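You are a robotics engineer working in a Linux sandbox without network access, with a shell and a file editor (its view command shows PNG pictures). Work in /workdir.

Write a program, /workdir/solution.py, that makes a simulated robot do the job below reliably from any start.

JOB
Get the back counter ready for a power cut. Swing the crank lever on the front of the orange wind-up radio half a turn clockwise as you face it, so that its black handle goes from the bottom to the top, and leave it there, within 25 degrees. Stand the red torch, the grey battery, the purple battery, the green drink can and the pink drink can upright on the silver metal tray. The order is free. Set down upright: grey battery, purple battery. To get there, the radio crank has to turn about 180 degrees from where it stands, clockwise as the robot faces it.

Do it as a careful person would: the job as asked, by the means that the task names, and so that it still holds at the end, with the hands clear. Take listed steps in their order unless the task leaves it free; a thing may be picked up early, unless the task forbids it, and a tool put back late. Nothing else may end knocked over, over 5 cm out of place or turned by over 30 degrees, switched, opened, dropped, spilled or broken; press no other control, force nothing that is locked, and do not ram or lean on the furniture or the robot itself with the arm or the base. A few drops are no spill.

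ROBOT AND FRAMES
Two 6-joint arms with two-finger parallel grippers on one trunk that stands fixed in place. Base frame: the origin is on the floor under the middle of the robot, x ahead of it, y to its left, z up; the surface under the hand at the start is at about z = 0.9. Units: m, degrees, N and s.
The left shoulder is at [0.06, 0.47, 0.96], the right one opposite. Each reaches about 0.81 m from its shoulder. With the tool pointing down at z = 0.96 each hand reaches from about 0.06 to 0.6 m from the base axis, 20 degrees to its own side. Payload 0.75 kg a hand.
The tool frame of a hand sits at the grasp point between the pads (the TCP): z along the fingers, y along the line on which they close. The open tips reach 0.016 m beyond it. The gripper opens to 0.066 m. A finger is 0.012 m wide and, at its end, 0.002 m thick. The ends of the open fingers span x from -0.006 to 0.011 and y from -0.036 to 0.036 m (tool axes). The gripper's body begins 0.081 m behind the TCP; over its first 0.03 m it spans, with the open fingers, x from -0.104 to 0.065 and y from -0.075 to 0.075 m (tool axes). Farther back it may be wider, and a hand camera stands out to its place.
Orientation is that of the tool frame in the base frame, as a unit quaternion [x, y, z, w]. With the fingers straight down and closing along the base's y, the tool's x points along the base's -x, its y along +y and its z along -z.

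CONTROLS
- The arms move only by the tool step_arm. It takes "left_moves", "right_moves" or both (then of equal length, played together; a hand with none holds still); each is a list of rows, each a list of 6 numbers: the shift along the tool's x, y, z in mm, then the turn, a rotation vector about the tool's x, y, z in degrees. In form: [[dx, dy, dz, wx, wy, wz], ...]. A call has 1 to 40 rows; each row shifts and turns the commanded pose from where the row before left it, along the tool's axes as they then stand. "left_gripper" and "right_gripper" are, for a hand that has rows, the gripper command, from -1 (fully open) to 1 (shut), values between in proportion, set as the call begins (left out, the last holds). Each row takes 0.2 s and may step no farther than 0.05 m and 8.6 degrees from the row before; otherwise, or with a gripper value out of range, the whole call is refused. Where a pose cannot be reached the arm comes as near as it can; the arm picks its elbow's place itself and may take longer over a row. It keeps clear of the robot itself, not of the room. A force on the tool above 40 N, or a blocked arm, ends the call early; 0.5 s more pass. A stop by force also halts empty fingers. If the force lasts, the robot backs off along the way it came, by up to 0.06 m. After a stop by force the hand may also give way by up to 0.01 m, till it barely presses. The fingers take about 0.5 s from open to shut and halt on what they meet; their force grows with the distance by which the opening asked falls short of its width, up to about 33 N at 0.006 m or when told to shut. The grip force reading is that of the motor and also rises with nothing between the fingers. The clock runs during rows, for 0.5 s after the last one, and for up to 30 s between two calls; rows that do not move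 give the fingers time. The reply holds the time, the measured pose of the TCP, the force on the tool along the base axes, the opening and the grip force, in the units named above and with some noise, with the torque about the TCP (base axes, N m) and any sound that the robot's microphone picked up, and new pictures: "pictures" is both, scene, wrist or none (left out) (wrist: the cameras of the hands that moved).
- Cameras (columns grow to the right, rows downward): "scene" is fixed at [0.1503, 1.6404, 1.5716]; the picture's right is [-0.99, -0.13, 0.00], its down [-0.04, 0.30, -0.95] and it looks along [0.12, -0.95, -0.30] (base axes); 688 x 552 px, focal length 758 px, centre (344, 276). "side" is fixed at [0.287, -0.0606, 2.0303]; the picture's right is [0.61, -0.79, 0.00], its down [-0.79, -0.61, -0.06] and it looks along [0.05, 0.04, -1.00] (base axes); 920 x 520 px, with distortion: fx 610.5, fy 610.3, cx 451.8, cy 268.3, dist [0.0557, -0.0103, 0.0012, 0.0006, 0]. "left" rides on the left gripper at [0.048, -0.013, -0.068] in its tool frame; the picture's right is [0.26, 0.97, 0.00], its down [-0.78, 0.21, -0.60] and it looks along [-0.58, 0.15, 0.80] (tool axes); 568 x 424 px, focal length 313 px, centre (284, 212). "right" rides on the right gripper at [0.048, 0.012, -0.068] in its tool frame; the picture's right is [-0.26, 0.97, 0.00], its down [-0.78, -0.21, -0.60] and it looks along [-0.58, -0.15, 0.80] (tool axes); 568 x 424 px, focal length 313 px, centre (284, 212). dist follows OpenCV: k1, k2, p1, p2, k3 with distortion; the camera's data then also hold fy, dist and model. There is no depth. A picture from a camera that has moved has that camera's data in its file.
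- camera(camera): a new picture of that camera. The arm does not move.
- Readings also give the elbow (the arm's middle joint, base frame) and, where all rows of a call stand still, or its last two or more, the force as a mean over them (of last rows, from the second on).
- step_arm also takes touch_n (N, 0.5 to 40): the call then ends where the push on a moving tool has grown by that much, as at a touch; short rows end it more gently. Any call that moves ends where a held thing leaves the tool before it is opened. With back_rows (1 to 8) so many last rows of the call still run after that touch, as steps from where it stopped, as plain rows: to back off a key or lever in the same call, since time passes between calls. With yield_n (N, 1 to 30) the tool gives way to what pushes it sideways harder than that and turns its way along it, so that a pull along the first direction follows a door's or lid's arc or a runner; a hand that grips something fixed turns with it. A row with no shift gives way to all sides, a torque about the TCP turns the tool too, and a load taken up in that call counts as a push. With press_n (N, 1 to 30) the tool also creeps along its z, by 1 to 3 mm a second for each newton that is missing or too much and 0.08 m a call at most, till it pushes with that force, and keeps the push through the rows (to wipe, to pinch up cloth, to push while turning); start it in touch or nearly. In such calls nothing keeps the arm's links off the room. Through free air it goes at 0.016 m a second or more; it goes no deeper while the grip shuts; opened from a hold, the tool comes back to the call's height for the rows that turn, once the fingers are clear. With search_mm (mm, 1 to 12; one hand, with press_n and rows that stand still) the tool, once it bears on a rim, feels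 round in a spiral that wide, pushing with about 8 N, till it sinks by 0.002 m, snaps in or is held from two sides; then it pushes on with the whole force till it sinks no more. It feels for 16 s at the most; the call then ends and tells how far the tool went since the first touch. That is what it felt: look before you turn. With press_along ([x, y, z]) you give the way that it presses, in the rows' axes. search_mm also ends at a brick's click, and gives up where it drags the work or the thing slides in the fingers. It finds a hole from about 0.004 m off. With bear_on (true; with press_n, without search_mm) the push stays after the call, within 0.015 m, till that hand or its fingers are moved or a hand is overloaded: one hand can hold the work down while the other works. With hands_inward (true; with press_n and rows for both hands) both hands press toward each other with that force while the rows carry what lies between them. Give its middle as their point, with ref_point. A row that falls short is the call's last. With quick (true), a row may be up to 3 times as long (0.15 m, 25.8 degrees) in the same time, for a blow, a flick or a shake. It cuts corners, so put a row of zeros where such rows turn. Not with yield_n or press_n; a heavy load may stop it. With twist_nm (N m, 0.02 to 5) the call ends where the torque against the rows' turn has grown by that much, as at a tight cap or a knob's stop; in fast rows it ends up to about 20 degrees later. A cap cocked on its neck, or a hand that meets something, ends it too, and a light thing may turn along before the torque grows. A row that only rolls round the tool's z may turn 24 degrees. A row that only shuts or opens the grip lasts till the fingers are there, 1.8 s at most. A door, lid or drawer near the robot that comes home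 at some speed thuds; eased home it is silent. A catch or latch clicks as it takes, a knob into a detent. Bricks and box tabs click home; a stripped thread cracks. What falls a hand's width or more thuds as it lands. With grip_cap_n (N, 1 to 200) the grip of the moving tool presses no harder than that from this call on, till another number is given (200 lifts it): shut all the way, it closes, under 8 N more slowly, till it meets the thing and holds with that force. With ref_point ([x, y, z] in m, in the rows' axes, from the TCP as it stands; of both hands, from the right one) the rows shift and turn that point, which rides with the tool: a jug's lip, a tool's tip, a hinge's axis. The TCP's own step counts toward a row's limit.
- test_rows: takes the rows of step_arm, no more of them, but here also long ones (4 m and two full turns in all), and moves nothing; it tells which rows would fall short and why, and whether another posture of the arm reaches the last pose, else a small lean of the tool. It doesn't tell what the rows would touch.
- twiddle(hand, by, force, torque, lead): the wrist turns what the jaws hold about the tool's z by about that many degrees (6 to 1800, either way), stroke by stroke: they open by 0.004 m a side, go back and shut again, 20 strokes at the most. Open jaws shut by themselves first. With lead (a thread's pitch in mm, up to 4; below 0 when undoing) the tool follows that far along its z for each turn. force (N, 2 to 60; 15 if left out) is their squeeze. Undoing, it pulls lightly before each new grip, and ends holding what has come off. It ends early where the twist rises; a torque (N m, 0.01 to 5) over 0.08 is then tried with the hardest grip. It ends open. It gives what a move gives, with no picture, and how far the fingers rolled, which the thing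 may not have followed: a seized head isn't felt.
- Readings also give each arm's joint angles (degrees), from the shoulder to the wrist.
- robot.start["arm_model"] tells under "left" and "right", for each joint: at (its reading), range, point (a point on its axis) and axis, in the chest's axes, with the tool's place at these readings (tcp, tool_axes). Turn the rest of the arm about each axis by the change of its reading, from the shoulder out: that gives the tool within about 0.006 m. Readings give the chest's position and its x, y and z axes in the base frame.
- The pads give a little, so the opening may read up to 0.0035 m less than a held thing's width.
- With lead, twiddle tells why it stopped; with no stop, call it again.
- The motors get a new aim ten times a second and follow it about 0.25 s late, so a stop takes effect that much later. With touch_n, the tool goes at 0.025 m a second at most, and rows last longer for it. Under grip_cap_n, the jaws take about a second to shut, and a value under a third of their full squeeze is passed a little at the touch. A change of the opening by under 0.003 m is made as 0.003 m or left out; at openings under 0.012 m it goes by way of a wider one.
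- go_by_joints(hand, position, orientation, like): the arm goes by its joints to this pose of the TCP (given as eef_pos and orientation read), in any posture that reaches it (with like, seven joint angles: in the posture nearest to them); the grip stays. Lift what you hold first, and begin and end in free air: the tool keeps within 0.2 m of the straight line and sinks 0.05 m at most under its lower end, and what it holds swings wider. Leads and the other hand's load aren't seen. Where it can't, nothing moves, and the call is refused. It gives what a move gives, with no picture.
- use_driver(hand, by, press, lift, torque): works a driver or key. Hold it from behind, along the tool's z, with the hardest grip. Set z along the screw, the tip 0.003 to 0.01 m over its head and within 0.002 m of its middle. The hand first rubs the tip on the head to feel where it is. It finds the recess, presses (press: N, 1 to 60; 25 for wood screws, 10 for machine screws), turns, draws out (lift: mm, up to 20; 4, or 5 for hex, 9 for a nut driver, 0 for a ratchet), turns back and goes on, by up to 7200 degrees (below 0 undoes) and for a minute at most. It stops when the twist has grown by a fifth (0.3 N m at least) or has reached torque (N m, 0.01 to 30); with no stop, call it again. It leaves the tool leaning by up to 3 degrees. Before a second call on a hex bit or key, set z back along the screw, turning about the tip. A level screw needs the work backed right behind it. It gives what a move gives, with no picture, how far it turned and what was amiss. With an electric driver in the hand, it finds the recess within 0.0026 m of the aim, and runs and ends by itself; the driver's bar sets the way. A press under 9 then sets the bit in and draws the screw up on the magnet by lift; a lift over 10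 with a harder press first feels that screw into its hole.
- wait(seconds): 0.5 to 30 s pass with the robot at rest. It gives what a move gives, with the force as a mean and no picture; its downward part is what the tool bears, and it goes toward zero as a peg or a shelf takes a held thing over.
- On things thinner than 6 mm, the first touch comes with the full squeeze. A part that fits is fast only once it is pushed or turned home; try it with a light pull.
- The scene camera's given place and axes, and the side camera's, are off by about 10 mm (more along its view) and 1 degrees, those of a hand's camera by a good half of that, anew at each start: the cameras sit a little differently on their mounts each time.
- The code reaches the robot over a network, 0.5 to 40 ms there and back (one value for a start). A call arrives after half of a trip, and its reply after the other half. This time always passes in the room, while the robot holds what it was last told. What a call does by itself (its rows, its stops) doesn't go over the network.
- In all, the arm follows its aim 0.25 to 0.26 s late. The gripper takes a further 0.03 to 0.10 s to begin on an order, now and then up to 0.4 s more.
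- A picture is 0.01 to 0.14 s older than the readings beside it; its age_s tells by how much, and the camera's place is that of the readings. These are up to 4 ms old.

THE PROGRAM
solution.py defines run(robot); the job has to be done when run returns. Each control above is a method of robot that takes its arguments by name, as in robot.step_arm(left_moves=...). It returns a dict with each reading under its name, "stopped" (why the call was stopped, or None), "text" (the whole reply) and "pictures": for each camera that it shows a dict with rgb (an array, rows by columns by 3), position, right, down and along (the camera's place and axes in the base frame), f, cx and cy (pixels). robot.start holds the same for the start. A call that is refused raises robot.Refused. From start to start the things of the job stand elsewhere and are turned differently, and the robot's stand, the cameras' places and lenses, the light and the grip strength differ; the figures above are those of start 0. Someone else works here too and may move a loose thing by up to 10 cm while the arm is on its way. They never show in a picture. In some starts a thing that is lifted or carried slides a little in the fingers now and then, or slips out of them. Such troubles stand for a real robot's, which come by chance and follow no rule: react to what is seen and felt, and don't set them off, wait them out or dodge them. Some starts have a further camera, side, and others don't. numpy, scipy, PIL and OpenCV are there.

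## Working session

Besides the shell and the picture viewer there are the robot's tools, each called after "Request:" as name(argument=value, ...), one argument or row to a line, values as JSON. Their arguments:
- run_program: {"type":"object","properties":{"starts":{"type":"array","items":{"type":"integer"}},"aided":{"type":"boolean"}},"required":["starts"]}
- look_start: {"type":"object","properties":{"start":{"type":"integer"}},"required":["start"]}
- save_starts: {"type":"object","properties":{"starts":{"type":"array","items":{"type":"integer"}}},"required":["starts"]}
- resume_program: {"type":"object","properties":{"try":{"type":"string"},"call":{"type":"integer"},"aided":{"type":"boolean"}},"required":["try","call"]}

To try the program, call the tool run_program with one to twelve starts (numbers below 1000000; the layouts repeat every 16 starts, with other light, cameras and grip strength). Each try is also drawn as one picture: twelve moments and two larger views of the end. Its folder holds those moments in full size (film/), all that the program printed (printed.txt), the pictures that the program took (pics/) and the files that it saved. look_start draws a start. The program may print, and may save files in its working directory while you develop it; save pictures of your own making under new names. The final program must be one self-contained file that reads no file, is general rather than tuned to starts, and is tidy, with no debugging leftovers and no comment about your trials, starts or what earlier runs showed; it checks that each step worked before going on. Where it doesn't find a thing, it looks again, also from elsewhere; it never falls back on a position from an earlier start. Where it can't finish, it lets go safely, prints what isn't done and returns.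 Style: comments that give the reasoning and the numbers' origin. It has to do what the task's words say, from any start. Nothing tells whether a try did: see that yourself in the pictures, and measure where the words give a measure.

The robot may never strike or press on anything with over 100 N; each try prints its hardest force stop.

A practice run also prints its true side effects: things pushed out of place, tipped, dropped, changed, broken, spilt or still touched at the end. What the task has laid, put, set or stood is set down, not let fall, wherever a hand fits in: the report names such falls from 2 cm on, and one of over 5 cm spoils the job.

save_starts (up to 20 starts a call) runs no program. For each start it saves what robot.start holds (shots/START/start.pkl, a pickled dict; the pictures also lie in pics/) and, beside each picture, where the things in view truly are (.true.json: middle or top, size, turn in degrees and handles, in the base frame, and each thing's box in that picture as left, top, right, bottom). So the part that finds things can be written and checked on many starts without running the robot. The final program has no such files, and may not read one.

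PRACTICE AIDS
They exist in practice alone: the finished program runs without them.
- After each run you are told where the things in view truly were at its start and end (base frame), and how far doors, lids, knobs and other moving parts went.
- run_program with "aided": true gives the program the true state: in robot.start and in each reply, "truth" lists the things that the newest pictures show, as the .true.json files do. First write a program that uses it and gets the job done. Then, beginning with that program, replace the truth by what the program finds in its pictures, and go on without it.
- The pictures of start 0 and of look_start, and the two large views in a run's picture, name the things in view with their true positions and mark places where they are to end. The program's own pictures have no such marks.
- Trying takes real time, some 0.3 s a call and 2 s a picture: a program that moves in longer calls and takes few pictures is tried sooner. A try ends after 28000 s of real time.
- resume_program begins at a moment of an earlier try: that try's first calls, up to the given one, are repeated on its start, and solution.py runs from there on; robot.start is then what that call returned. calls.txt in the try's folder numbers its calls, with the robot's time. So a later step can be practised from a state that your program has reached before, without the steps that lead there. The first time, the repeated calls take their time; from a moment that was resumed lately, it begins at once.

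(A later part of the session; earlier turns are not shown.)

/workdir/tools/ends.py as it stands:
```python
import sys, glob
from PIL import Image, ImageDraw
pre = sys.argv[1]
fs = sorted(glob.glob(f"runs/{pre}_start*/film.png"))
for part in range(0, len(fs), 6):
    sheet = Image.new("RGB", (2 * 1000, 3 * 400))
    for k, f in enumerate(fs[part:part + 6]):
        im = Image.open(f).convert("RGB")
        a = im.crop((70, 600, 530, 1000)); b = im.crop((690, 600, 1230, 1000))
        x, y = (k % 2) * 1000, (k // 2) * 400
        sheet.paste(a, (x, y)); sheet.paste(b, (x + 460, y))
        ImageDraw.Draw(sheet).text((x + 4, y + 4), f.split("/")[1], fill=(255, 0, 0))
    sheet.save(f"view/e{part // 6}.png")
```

View /workdir/view/e0.png

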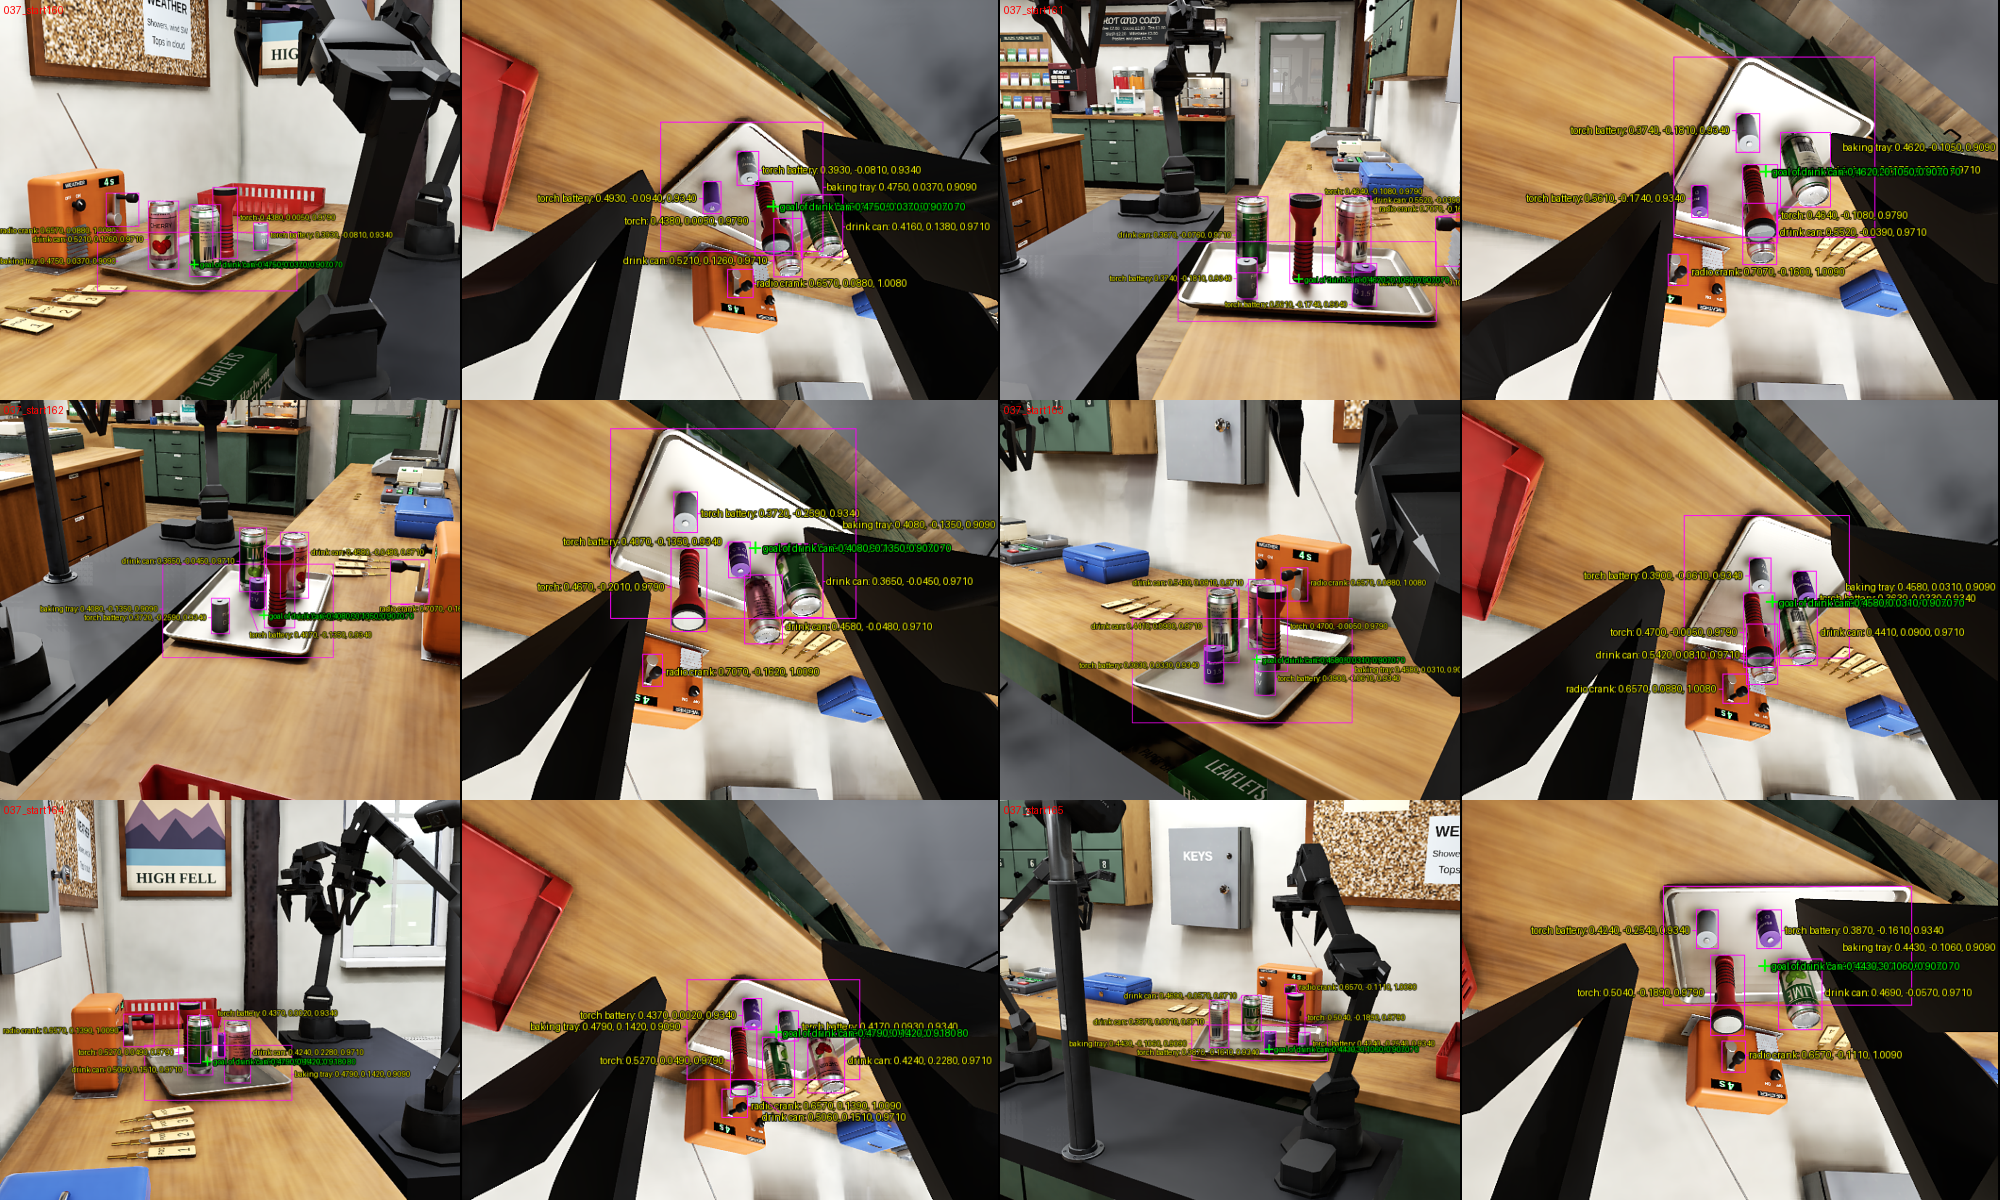

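View /workdir/view/e1.png

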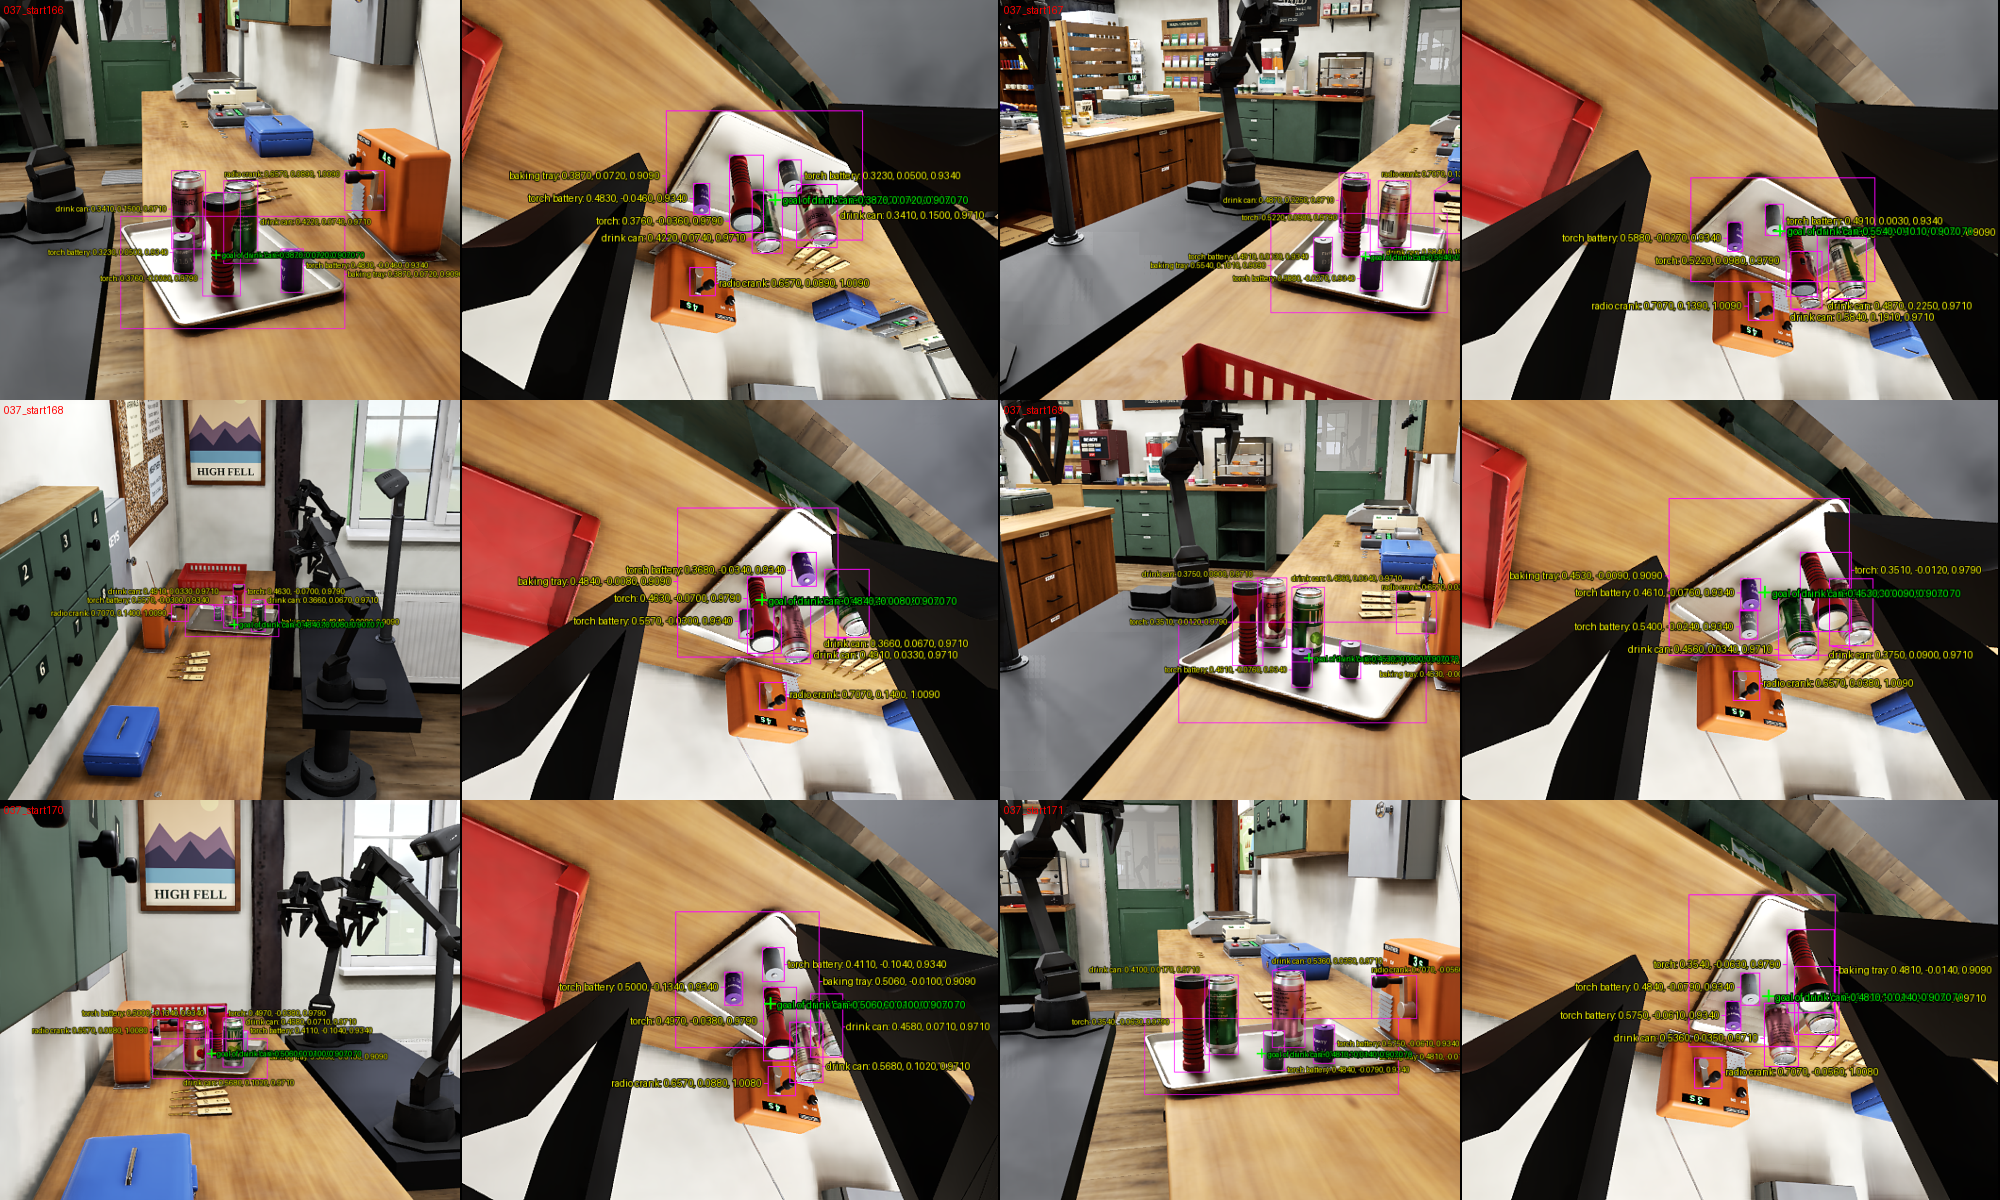

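Request:
run_program(
  starts=[156,157,158,159,172,173,174,175,183,186,199,202],
)

```text
start 156: the program ran to its end; ended at 691 s after 304 calls; force stops 0; side effects: none; picture: runs/038_start156/film.png
truly, at the start (base frame, m): radio crank middle [0.657, 0.14, 0.961], turned to 0.0 degrees (shut 0.0, open 360.0); torch battery middle [0.31, -0.302, 0.93], turned 109.0 degrees; baking tray middle [0.487, 0.164, 0.909], turned -178.0 degrees; torch middle [0.361, -0.21, 0.975], turned 24.0 degrees; torch battery middle [0.627, -0.199, 0.93], turned 52.0 degrees; drink can middle [0.319, 0.419, 0.967], turned 1.0 degrees; drink can middle [0.457, 0.412, 0.967], turned -74.0 degrees; wind-up radio power switch middle [0.67, 0.25, 1.035], turned to 0.0 degrees (shut 0.0, open 90.0); pod key middle [0.609, 0.43, 0.904], turned -72.0 degrees
truly, at the end (base frame, m): radio crank middle [0.657, 0.141, 1.009], turned to 177.8 degrees (shut 0.0, open 360.0); torch battery middle [0.354, 0.093, 0.934], turned 146.0 degrees; baking tray middle [0.487, 0.164, 0.909], turned -178.0 degrees; torch middle [0.444, 0.099, 0.979], turned 23.0 degrees; torch battery middle [0.379, 0.158, 0.934], turned 79.0 degrees; drink can middle [0.474, 0.201, 0.971], turned -31.0 degrees; drink can middle [0.57, 0.175, 0.971], turned -129.0 degrees
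truly, parts that move: radio crank turns from 0 (shut) to 360 (open) degrees: 0 at the start, -0.3 to 177.8 on the way, 177.8 at the end; wind-up radio power switch turns from 0 (shut) to 90 (open) degrees: 0 at the start, 0 to 0 on the way, 0 at the end
Setback (green can): stopped in row 9 (left hand): the held thing left the tool; the commanded pose is now the measured one
Setback (grey battery): stopped in row 10 (right hand): the held thing left the tool; the commanded pose is now the measured one
Done: the crank is at the top and the things are on the tray.

start 157: the program ran to its end; ended at 565 s after 254 calls; force stops 3, the hardest at 40 N; side effects: none; picture: runs/038_start157/film.png
truly, at the start (base frame, m): radio crank middle [0.707, 0.09, 0.961], turned to 0.0 degrees (shut 0.0, open 360.0); torch battery middle [0.55, -0.272, 0.93], turned -109.0 degrees; baking tray middle [0.486, 0.162, 0.909], turned 19.0 degrees; torch middle [0.511, -0.193, 0.975], turned -20.0 degrees; torch battery middle [0.59, -0.151, 0.93], turned -27.0 degrees; drink can middle [0.358, 0.552, 0.967], turned 108.0 degrees; drink can middle [0.414, 0.413, 0.967], turned -176.0 degrees; wind-up radio power switch middle [0.72, 0.2, 1.035], turned to 0.0 degrees (shut 0.0, open 90.0); pod key middle [0.615, 0.448, 0.904], turned -72.0 degrees
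truly, at the end (base frame, m): radio crank middle [0.707, 0.09, 1.009], turned to 179.2 degrees (shut 0.0, open 360.0); torch battery middle [0.394, 0.054, 0.934], turned -71.0 degrees; baking tray middle [0.48, 0.173, 0.909], turned 22.0 degrees; torch middle [0.363, 0.14, 0.979], turned -31.0 degrees; torch battery middle [0.486, 0.08, 0.934], turned 11.0 degrees; drink can middle [0.47, 0.203, 0.971], turned 29.0 degrees; drink can middle [0.575, 0.165, 0.971], turned 134.0 degrees
truly, parts that move: radio crank turns from 0 (shut) to 360 (open) degrees: 0 at the start, 0 to 179.2 on the way, 179.2 at the end; wind-up radio power switch turns from 0 (shut) to 90 (open) degrees: 0 at the start, 0 to 0 on the way, 0 at the end
Done: the crank is at the top and the things are on the tray.

start 158: the program ran to its end; ended at 596 s after 261 calls; force stops 0; side effects: none; picture: runs/038_start158/film.png
truly, at the start (base frame, m): radio crank middle [0.657, 0.14, 0.961], turned to 0.0 degrees (shut 0.0, open 360.0); torch battery middle [0.566, -0.308, 0.93], turned 165.0 degrees; baking tray middle [0.44, 0.099, 0.909], turned 149.0 degrees; torch middle [0.411, -0.17, 0.975], turned -66.0 degrees; torch battery middle [0.483, -0.176, 0.93], turned 82.0 degrees; drink can middle [0.37, 0.519, 0.967], turned -3.0 degrees; drink can middle [0.547, 0.45, 0.967], turned 97.0 degrees; wind-up radio power switch middle [0.67, 0.25, 1.035], turned to 0.0 degrees (shut 0.0, open 90.0)
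truly, at the end (base frame, m): radio crank middle [0.657, 0.139, 1.009], turned to 182.4 degrees (shut 0.0, open 360.0); torch battery middle [0.49, 0.001, 0.934], turned -70.0 degrees; baking tray middle [0.44, 0.099, 0.909], turned 149.0 degrees; torch middle [0.303, 0.102, 0.979], turned -44.0 degrees; torch battery middle [0.409, 0.043, 0.934], turned 119.0 degrees; drink can middle [0.397, 0.168, 0.971], turned -54.0 degrees; drink can middle [0.504, 0.108, 0.971], turned 60.0 degrees
truly, parts that move: radio crank turns from 0 (shut) to 360 (open) degrees: 0 at the start, -0.3 to 182.4 on the way, 182.4 at the end; wind-up radio power switch turns from 0 (shut) to 90 (open) degrees: 0 at the start, 0 to 0 on the way, 0 at the end; pod key cabinet door turns from 0 (shut) to 105 (open) degrees: 0 at the start, 0 to 0 on the way, 0 at the end
Done: the crank is at the top and the things are on the tray.

start 159: the program ran to its end; ended at 529 s after 248 calls; force stops 1, the hardest at 40 N; side effects: none; picture: runs/038_start159/film.png
truly, at the start (base frame, m): radio crank middle [0.707, -0.16, 0.961], turned to 0.0 degrees (shut 0.0, open 360.0); torch battery middle [0.517, -0.389, 0.93], turned -53.0 degrees; baking tray middle [0.477, -0.062, 0.909], turned -12.0 degrees; torch middle [0.419, -0.373, 0.975], turned 103.0 degrees; torch battery middle [0.624, -0.378, 0.93], turned -148.0 degrees; drink can middle [0.474, 0.19, 0.967], turned 5.0 degrees; drink can middle [0.447, 0.311, 0.967], turned -8.0 degrees; pod key middle [0.616, 0.436, 0.904], turned -90.0 degrees; pod key middle [0.616, 0.379, 0.904], turned -84.0 degrees; pod key middle [0.616, 0.322, 0.904], turned -78.0 degrees; pod key middle [0.615, 0.266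, 0.904], turned -72.0 degrees
truly, at the end (base frame, m): radio crank middle [0.707, -0.161, 1.009], turned to 183.2 degrees (shut 0.0, open 360.0); torch battery middle [0.601, -0.095, 0.934], turned -9.0 degrees; baking tray middle [0.477, -0.062, 0.909], turned -12.0 degrees; torch middle [0.375, -0.083, 0.979], turned 139.0 degrees; torch battery middle [0.525, -0.147, 0.934], turned -107.0 degrees; drink can middle [0.511, -0.032, 0.971], turned -72.0 degrees; drink can middle [0.403, 0.02, 0.971], turned -41.0 degrees
truly, parts that move: radio crank turns from 0 (shut) to 360 (open) degrees: 0 at the start, 0 to 183.2 on the way, 183.2 at the end; wind-up radio power switch turns from 0 (shut) to 90 (open) degrees: 0 at the start, 0 to 0 on the way, 0 at the end; petty cash box lid turns from 0 (shut) to 105 (open) degrees: -0 at the start, -0 to -0 on the way, -0 at the end
The grey battery has slid 13 mm in the fingers.
Done: the crank is at the top and the things are on the tray.

start 172: the program ran to its end; ended at 568 s after 249 calls; force stops 0; side effects: none; picture: runs/038_start172/film.png
truly, at the start (base frame, m): radio crank middle [0.657, 0.14, 0.961], turned to 0.0 degrees (shut 0.0, open 360.0); torch battery middle [0.31, -0.302, 0.93], turned 109.0 degrees; baking tray middle [0.487, 0.164, 0.909], turned -178.0 degrees; torch middle [0.361, -0.21, 0.975], turned 24.0 degrees; torch battery middle [0.627, -0.199, 0.93], turned 52.0 degrees; drink can middle [0.319, 0.419, 0.967], turned 1.0 degrees; drink can middle [0.457, 0.412, 0.967], turned -74.0 degrees; wind-up radio power switch middle [0.67, 0.25, 1.035], turned to 0.0 degrees (shut 0.0, open 90.0); pod key middle [0.609, 0.43, 0.904], turned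 -72.0 degrees
truly, at the end (base frame, m): radio crank middle [0.657, 0.14, 1.009], turned to 180.0 degrees (shut 0.0, open 360.0); torch battery middle [0.382, 0.097, 0.934], turned 118.0 degrees; baking tray middle [0.487, 0.164, 0.909], turned -178.0 degrees; torch middle [0.477, 0.105, 0.979], turned 7.0 degrees; torch battery middle [0.349, 0.165, 0.934], turned 91.0 degrees; drink can middle [0.438, 0.203, 0.971], turned -24.0 degrees; drink can middle [0.561, 0.212, 0.971], turned -123.0 degrees
truly, parts that move: radio crank turns from 0 (shut) to 360 (open) degrees: 0 at the start, 0 to 180 on the way, 180 at the end; wind-up radio power switch turns from 0 (shut) to 90 (open) degrees: 0 at the start, 0 to 0 on the way, 0 at the end
Done: the crank is at the top and the things are on the tray.

start 173: the program ran to its end; ended at 546 s after 243 calls; force stops 0; side effects: none; picture: runs/038_start173/film.png
truly, at the start (base frame, m): radio crank middle [0.707, 0.09, 0.961], turned to 0.0 degrees (shut 0.0, open 360.0); torch battery middle [0.55, -0.272, 0.93], turned -109.0 degrees; baking tray middle [0.486, 0.162, 0.909], turned 19.0 degrees; torch middle [0.511, -0.193, 0.975], turned -20.0 degrees; torch battery middle [0.59, -0.151, 0.93], turned -27.0 degrees; drink can middle [0.358, 0.552, 0.967], turned 108.0 degrees; drink can middle [0.414, 0.413, 0.967], turned -176.0 degrees; pod key middle [0.615, 0.448, 0.904], turned -72.0 degrees; wind-up radio power switch middle [0.72, 0.2, 1.035], turned to 0.0 degrees (shut 0.0, open 90.0); pod key middle [0.616, 0.504, 0.904], turned -78.0 degrees
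truly, at the end (base frame, m): radio crank middle [0.707, 0.091, 1.009], turned to 178.4 degrees (shut 0.0, open 360.0); torch battery middle [0.391, 0.052, 0.934], turned -71.0 degrees; baking tray middle [0.486, 0.162, 0.909], turned 19.0 degrees; torch middle [0.36, 0.138, 0.979], turned -31.0 degrees; torch battery middle [0.481, 0.082, 0.934], turned 27.0 degrees; drink can middle [0.471, 0.201, 0.971], turned 29.0 degrees; drink can middle [0.579, 0.161, 0.971], turned 133.0 degrees
truly, parts that move: radio crank turns from 0 (shut) to 360 (open) degrees: 0 at the start, -0.2 to 178.4 on the way, 178.4 at the end; wind-up radio power switch turns from 0 (shut) to 90 (open) degrees: 0 at the start, 0 to 0 on the way, 0 at the end
Done: the crank is at the top and the things are on the tray.

start 174: the program ran to its end; ended at 538 s after 240 calls; force stops 0; side effects: none; picture: runs/038_start174/film.png
truly, at the start (base frame, m): radio crank middle [0.657, 0.14, 0.961], turned to 0.0 degrees (shut 0.0, open 360.0); torch battery middle [0.566, -0.308, 0.93], turned 165.0 degrees; baking tray middle [0.44, 0.099, 0.909], turned 149.0 degrees; torch middle [0.411, -0.17, 0.975], turned -66.0 degrees; torch battery middle [0.483, -0.176, 0.93], turned 82.0 degrees; drink can middle [0.37, 0.519, 0.967], turned -3.0 degrees; drink can middle [0.547, 0.45, 0.967], turned 97.0 degrees; wind-up radio power switch middle [0.67, 0.25, 1.035], turned to 0.0 degrees (shut 0.0, open 90.0)
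truly, at the end (base frame, m): radio crank middle [0.657, 0.14, 1.009], turned to 179.4 degrees (shut 0.0, open 360.0); torch battery middle [0.497, -0.001, 0.934], turned -85.0 degrees; baking tray middle [0.44, 0.099, 0.909], turned 149.0 degrees; torch middle [0.308, 0.097, 0.979], turned -39.0 degrees; torch battery middle [0.416, 0.04, 0.934], turned 119.0 degrees; drink can middle [0.4, 0.168, 0.971], turned -54.0 degrees; drink can middle [0.509, 0.11, 0.971], turned 60.0 degrees
truly, parts that move: radio crank turns from 0 (shut) to 360 (open) degrees: 0 at the start, -0.1 to 179.4 on the way, 179.4 at the end; wind-up radio power switch turns from 0 (shut) to 90 (open) degrees: 0 at the start, 0 to 0 on the way, 0 at the end; pod key cabinet door turns from 0 (shut) to 105 (open) degrees: 0 at the start, 0 to 0 on the way, 0 at the end
Done: the crank is at the top and the things are on the tray.

start 175: the program ran to its end; ended at 537 s after 244 calls; force stops 0; side effects: none; picture: runs/038_start175/film.png
truly, at the start (base frame, m): radio crank middle [0.708, -0.16, 0.961], turned to 0.0 degrees (shut 0.0, open 360.0); torch battery middle [0.517, -0.389, 0.93], turned -53.0 degrees; baking tray middle [0.477, -0.062, 0.909], turned -12.0 degrees; torch middle [0.419, -0.373, 0.975], turned 103.0 degrees; torch battery middle [0.624, -0.378, 0.93], turned -148.0 degrees; drink can middle [0.474, 0.19, 0.967], turned 5.0 degrees; drink can middle [0.447, 0.311, 0.967], turned -8.0 degrees; pod key middle [0.616, 0.436, 0.904], turned -90.0 degrees; pod key middle [0.616, 0.38, 0.904], turned -84.0 degrees; pod key middle [0.615, 0.323, 0.904], turned -78.0 degrees; pod key middle [0.615, 0.266, 0.904], turned -72.0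 degrees; petty cash box lid middle [0.723, 0.62, 0.976], turned to -0.0 degrees (shut 0.0, open 105.0); petty cash box middle [0.725, 0.62, 0.926], turned -90.0 degrees; wind-up radio power switch middle [0.72, -0.05, 1.035], turned to 0.0 degrees (shut 0.0, open 90.0)
truly, at the end (base frame, m): radio crank middle [0.708, -0.159, 1.009], turned to 179.2 degrees (shut 0.0, open 360.0); torch battery middle [0.593, -0.09, 0.934], turned 1.0 degrees; baking tray middle [0.477, -0.062, 0.909], turned -12.0 degrees; torch middle [0.367, -0.082, 0.979], turned 141.0 degrees; torch battery middle [0.518, -0.144, 0.934], turned -107.0 degrees; drink can middle [0.509, -0.036, 0.971], turned -72.0 degrees; drink can middle [0.397, 0.028, 0.971], turned -56.0 degrees
truly, parts that move: radio crank turns from 0 (shut) to 360 (open) degrees: 0 at the start, 0 to 179.2 on the way, 179.2 at the end; petty cash box lid turns from 0 (shut) to 105 (open) degrees: -0 at the start, -0 to -0 on the way, -0 at the end; wind-up radio power switch turns from 0 (shut) to 90 (open) degrees: 0 at the start, 0 to 0 on the way, 0 at the end
Done: the crank is at the top and the things are on the tray.

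start 183: the program ran to its end; ended at 568 s after 254 calls; force stops 0; side effects: none; picture: runs/038_start183/film.png
truly, at the start (base frame, m): radio crank middle [0.707, 0.14, 0.961], turned to 0.0 degrees (shut 0.0, open 360.0); torch battery middle [0.442, -0.279, 0.93], turned 131.0 degrees; baking tray middle [0.554, 0.101, 0.909], turned 91.0 degrees; torch middle [0.354, -0.107, 0.975], turned -111.0 degrees; torch battery middle [0.554, -0.133, 0.93], turned -88.0 degrees; drink can middle [0.572, 0.522, 0.967], turned -87.0 degrees; drink can middle [0.551, 0.427, 0.967], turned -86.0 degrees; wind-up radio power switch middle [0.72, 0.25, 1.035], turned to 0.0 degrees (shut 0.0, open 90.0)
truly, at the end (base frame, m): radio crank middle [0.707, 0.138, 1.009], turned to 183.7 degrees (shut 0.0, open 360.0); torch battery middle [0.492, -0.03, 0.934], turned 165.0 degrees; baking tray middle [0.554, 0.101, 0.909], turned 91.0 degrees; torch middle [0.521, 0.07, 0.979], turned -74.0 degrees; torch battery middle [0.589, -0.024, 0.934], turned -133.0 degrees; drink can middle [0.482, 0.192, 0.971], turned -127.0 degrees; drink can middle [0.576, 0.168, 0.971], turned -174.0 degrees
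truly, parts that move: radio crank turns from 0 (shut) to 360 (open) degrees: 0 at the start, -0.3 to 183.7 on the way, 183.7 at the end; wind-up radio power switch turns from 0 (shut) to 90 (open) degrees: 0 at the start, 0 to 0 on the way, 0 at the end; pod key cabinet door turns from 0 (shut) to 105 (open) degrees: 0 at the start, 0 to 0 on the way, 0 at the end; petty cash box lid turns from 0 (shut) to 105 (open) degrees: -0 at the start, -0 to -0 on the way, -0 at the end
Done: the crank is at the top and the things are on the tray.

start 186: the program ran to its end; ended at 535 s after 242 calls; force stops 0; side effects: none; picture: runs/038_start186/film.png
truly, at the start (base frame, m): radio crank middle [0.657, 0.09, 0.961], turned to 0.0 degrees (shut 0.0, open 360.0); torch battery middle [0.333, -0.348, 0.93], turned 74.0 degrees; baking tray middle [0.506, -0.01, 0.909], turned -107.0 degrees; torch middle [0.409, -0.344, 0.975], turned 66.0 degrees; torch battery middle [0.479, -0.378, 0.93], turned -158.0 degrees; drink can middle [0.314, 0.366, 0.967], turned -167.0 degrees; drink can middle [0.452, 0.281, 0.967], turned -90.0 degrees; pod key middle [0.565, 0.284, 0.904], turned -72.0 degrees; pod key middle [0.566, 0.34, 0.904], turned -78.0 degrees; wind-up radio power switch middle [0.67, 0.2, 1.035], turned to 0.0 degrees (shut 0.0, open 90.0); pod key middle [0.566, 0.397, 0.904], turned -84.0 degrees
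truly, at the end (base frame, m): radio crank middle [0.657, 0.089, 1.009], turned to 182.6 degrees (shut 0.0, open 360.0); torch battery middle [0.436, -0.112, 0.934], turned 106.0 degrees; baking tray middle [0.506, -0.01, 0.909], turned -107.0 degrees; torch middle [0.526, -0.046, 0.979], turned 87.0 degrees; torch battery middle [0.529, -0.143, 0.934], turned -65.0 degrees; drink can middle [0.428, -0.017, 0.971], turned 176.0 degrees; drink can middle [0.497, 0.094, 0.971], turned -121.0 degrees
truly, parts that move: radio crank turns from 0 (shut) to 360 (open) degrees: 0 at the start, -0.1 to 182.6 on the way, 182.6 at the end; wind-up radio power switch turns from 0 (shut) to 90 (open) degrees: 0 at the start, 0 to 0 on the way, 0 at the end
Done: the crank is at the top and the things are on the tray.

start 199: the program ran to its end; ended at 534 s after 249 calls; force stops 0; side effects: none; picture: runs/038_start199/film.png
truly, at the start (base frame, m): radio crank middle [0.707, 0.14, 0.961], turned to 0.0 degrees (shut 0.0, open 360.0); torch battery middle [0.442, -0.279, 0.93], turned 131.0 degrees; baking tray middle [0.554, 0.101, 0.909], turned 91.0 degrees; torch middle [0.354, -0.107, 0.975], turned -111.0 degrees; torch battery middle [0.554, -0.133, 0.93], turned -88.0 degrees; drink can middle [0.572, 0.522, 0.967], turned -87.0 degrees; drink can middle [0.551, 0.427, 0.967], turned -86.0 degrees; wind-up radio power switch middle [0.72, 0.25, 1.035], turned to 0.0 degrees (shut 0.0, open 90.0)
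truly, at the end (base frame, m): radio crank middle [0.707, 0.138, 1.008], turned to 184.9 degrees (shut 0.0, open 360.0); torch battery middle [0.488, 0.014, 0.934], turned 167.0 degrees; baking tray middle [0.554, 0.101, 0.909], turned 91.0 degrees; torch middle [0.519, 0.106, 0.979], turned -71.0 degrees; torch battery middle [0.582, 0.016, 0.934], turned -129.0 degrees; drink can middle [0.482, 0.233, 0.971], turned -123.0 degrees; drink can middle [0.578, 0.2, 0.971], turned -141.0 degrees
truly, parts that move: radio crank turns from 0 (shut) to 360 (open) degrees: 0 at the start, 0 to 184.9 on the way, 184.9 at the end; wind-up radio power switch turns from 0 (shut) to 90 (open) degrees: 0 at the start, 0 to 0 on the way, 0 at the end; pod key cabinet door turns from 0 (shut) to 105 (open) degrees: 0 at the start, 0 to 0 on the way, 0 at the end; petty cash box lid turns from 0 (shut) to 105 (open) degrees: -0 at the start, -0 to -0 on the way, -0 at the end
Done: the crank is at the top and the things are on the tray.

start 202: the program ran to its end; ended at 552 s after 252 calls; force stops 0; side effects: none; picture: runs/038_start202/film.png
truly, at the start (base frame, m): radio crank middle [0.657, 0.09, 0.961], turned to 0.0 degrees (shut 0.0, open 360.0); torch battery middle [0.333, -0.348, 0.93], turned 74.0 degrees; baking tray middle [0.506, -0.01, 0.909], turned -107.0 degrees; torch middle [0.409, -0.344, 0.975], turned 66.0 degrees; torch battery middle [0.479, -0.378, 0.93], turned -158.0 degrees; drink can middle [0.314, 0.366, 0.967], turned -167.0 degrees; drink can middle [0.452, 0.281, 0.967], turned -90.0 degrees; pod key middle [0.566, 0.454, 0.904], turned -90.0 degrees; petty cash box lid middle [0.673, 0.87, 0.976], turned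 to -0.0 degrees (shut 0.0, open 105.0); petty cash box middle [0.675, 0.87, 0.926], turned -90.0 degrees; pod key middle [0.566, 0.397, 0.904], turned -84.0 degrees
truly, at the end (base frame, m): radio crank middle [0.657, 0.089, 1.009], turned to 183.2 degrees (shut 0.0, open 360.0); torch battery middle [0.498, -0.133, 0.934], turned 131.0 degrees; baking tray middle [0.506, -0.01, 0.909], turned -107.0 degrees; torch middle [0.421, -0.047, 0.979], turned 80.0 degrees; torch battery middle [0.545, -0.083, 0.934], turned -31.0 degrees; drink can middle [0.496, 0.097, 0.971], turned 160.0 degrees; drink can middle [0.5, -0.006, 0.971], turned -156.0 degrees
truly, parts that move: radio crank turns from 0 (shut) to 360 (open) degrees: 0 at the start, 0 to 183.2 on the way, 183.2 at the end; petty cash box lid turns from 0 (shut) to 105 (open) degrees: -0 at the start, -0 to -0 on the way, -0 at the end; wind-up radio power switch turns from 0 (shut) to 90 (open) degrees: 0 at the start, 0 to 0 on the way, 0 at the end
Done: the crank is at the top and the things are on the tray.
```

```bash
cd /workdir && python tools/ends.py 038; grep -n -i "stop" runs/038_start157/calls.txt | head; grep -n -i "stop" runs/038_start159/calls.txt | head; sed -n 20,30p runs/038_start157/calls.txt | cut -c1-250
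```

```text
20 84.8 s step_arm
21 87.3 s step_arm
22 88.2 s step_arm
23 90.7 s step_arm
24 94.6 s step_arm
25 95.5 s step_arm
26 96.5 s step_arm
27 97.4 s step_arm
28 98.3 s step_arm
29 99.2 s step_arm
30 100.1 s step_arm
```

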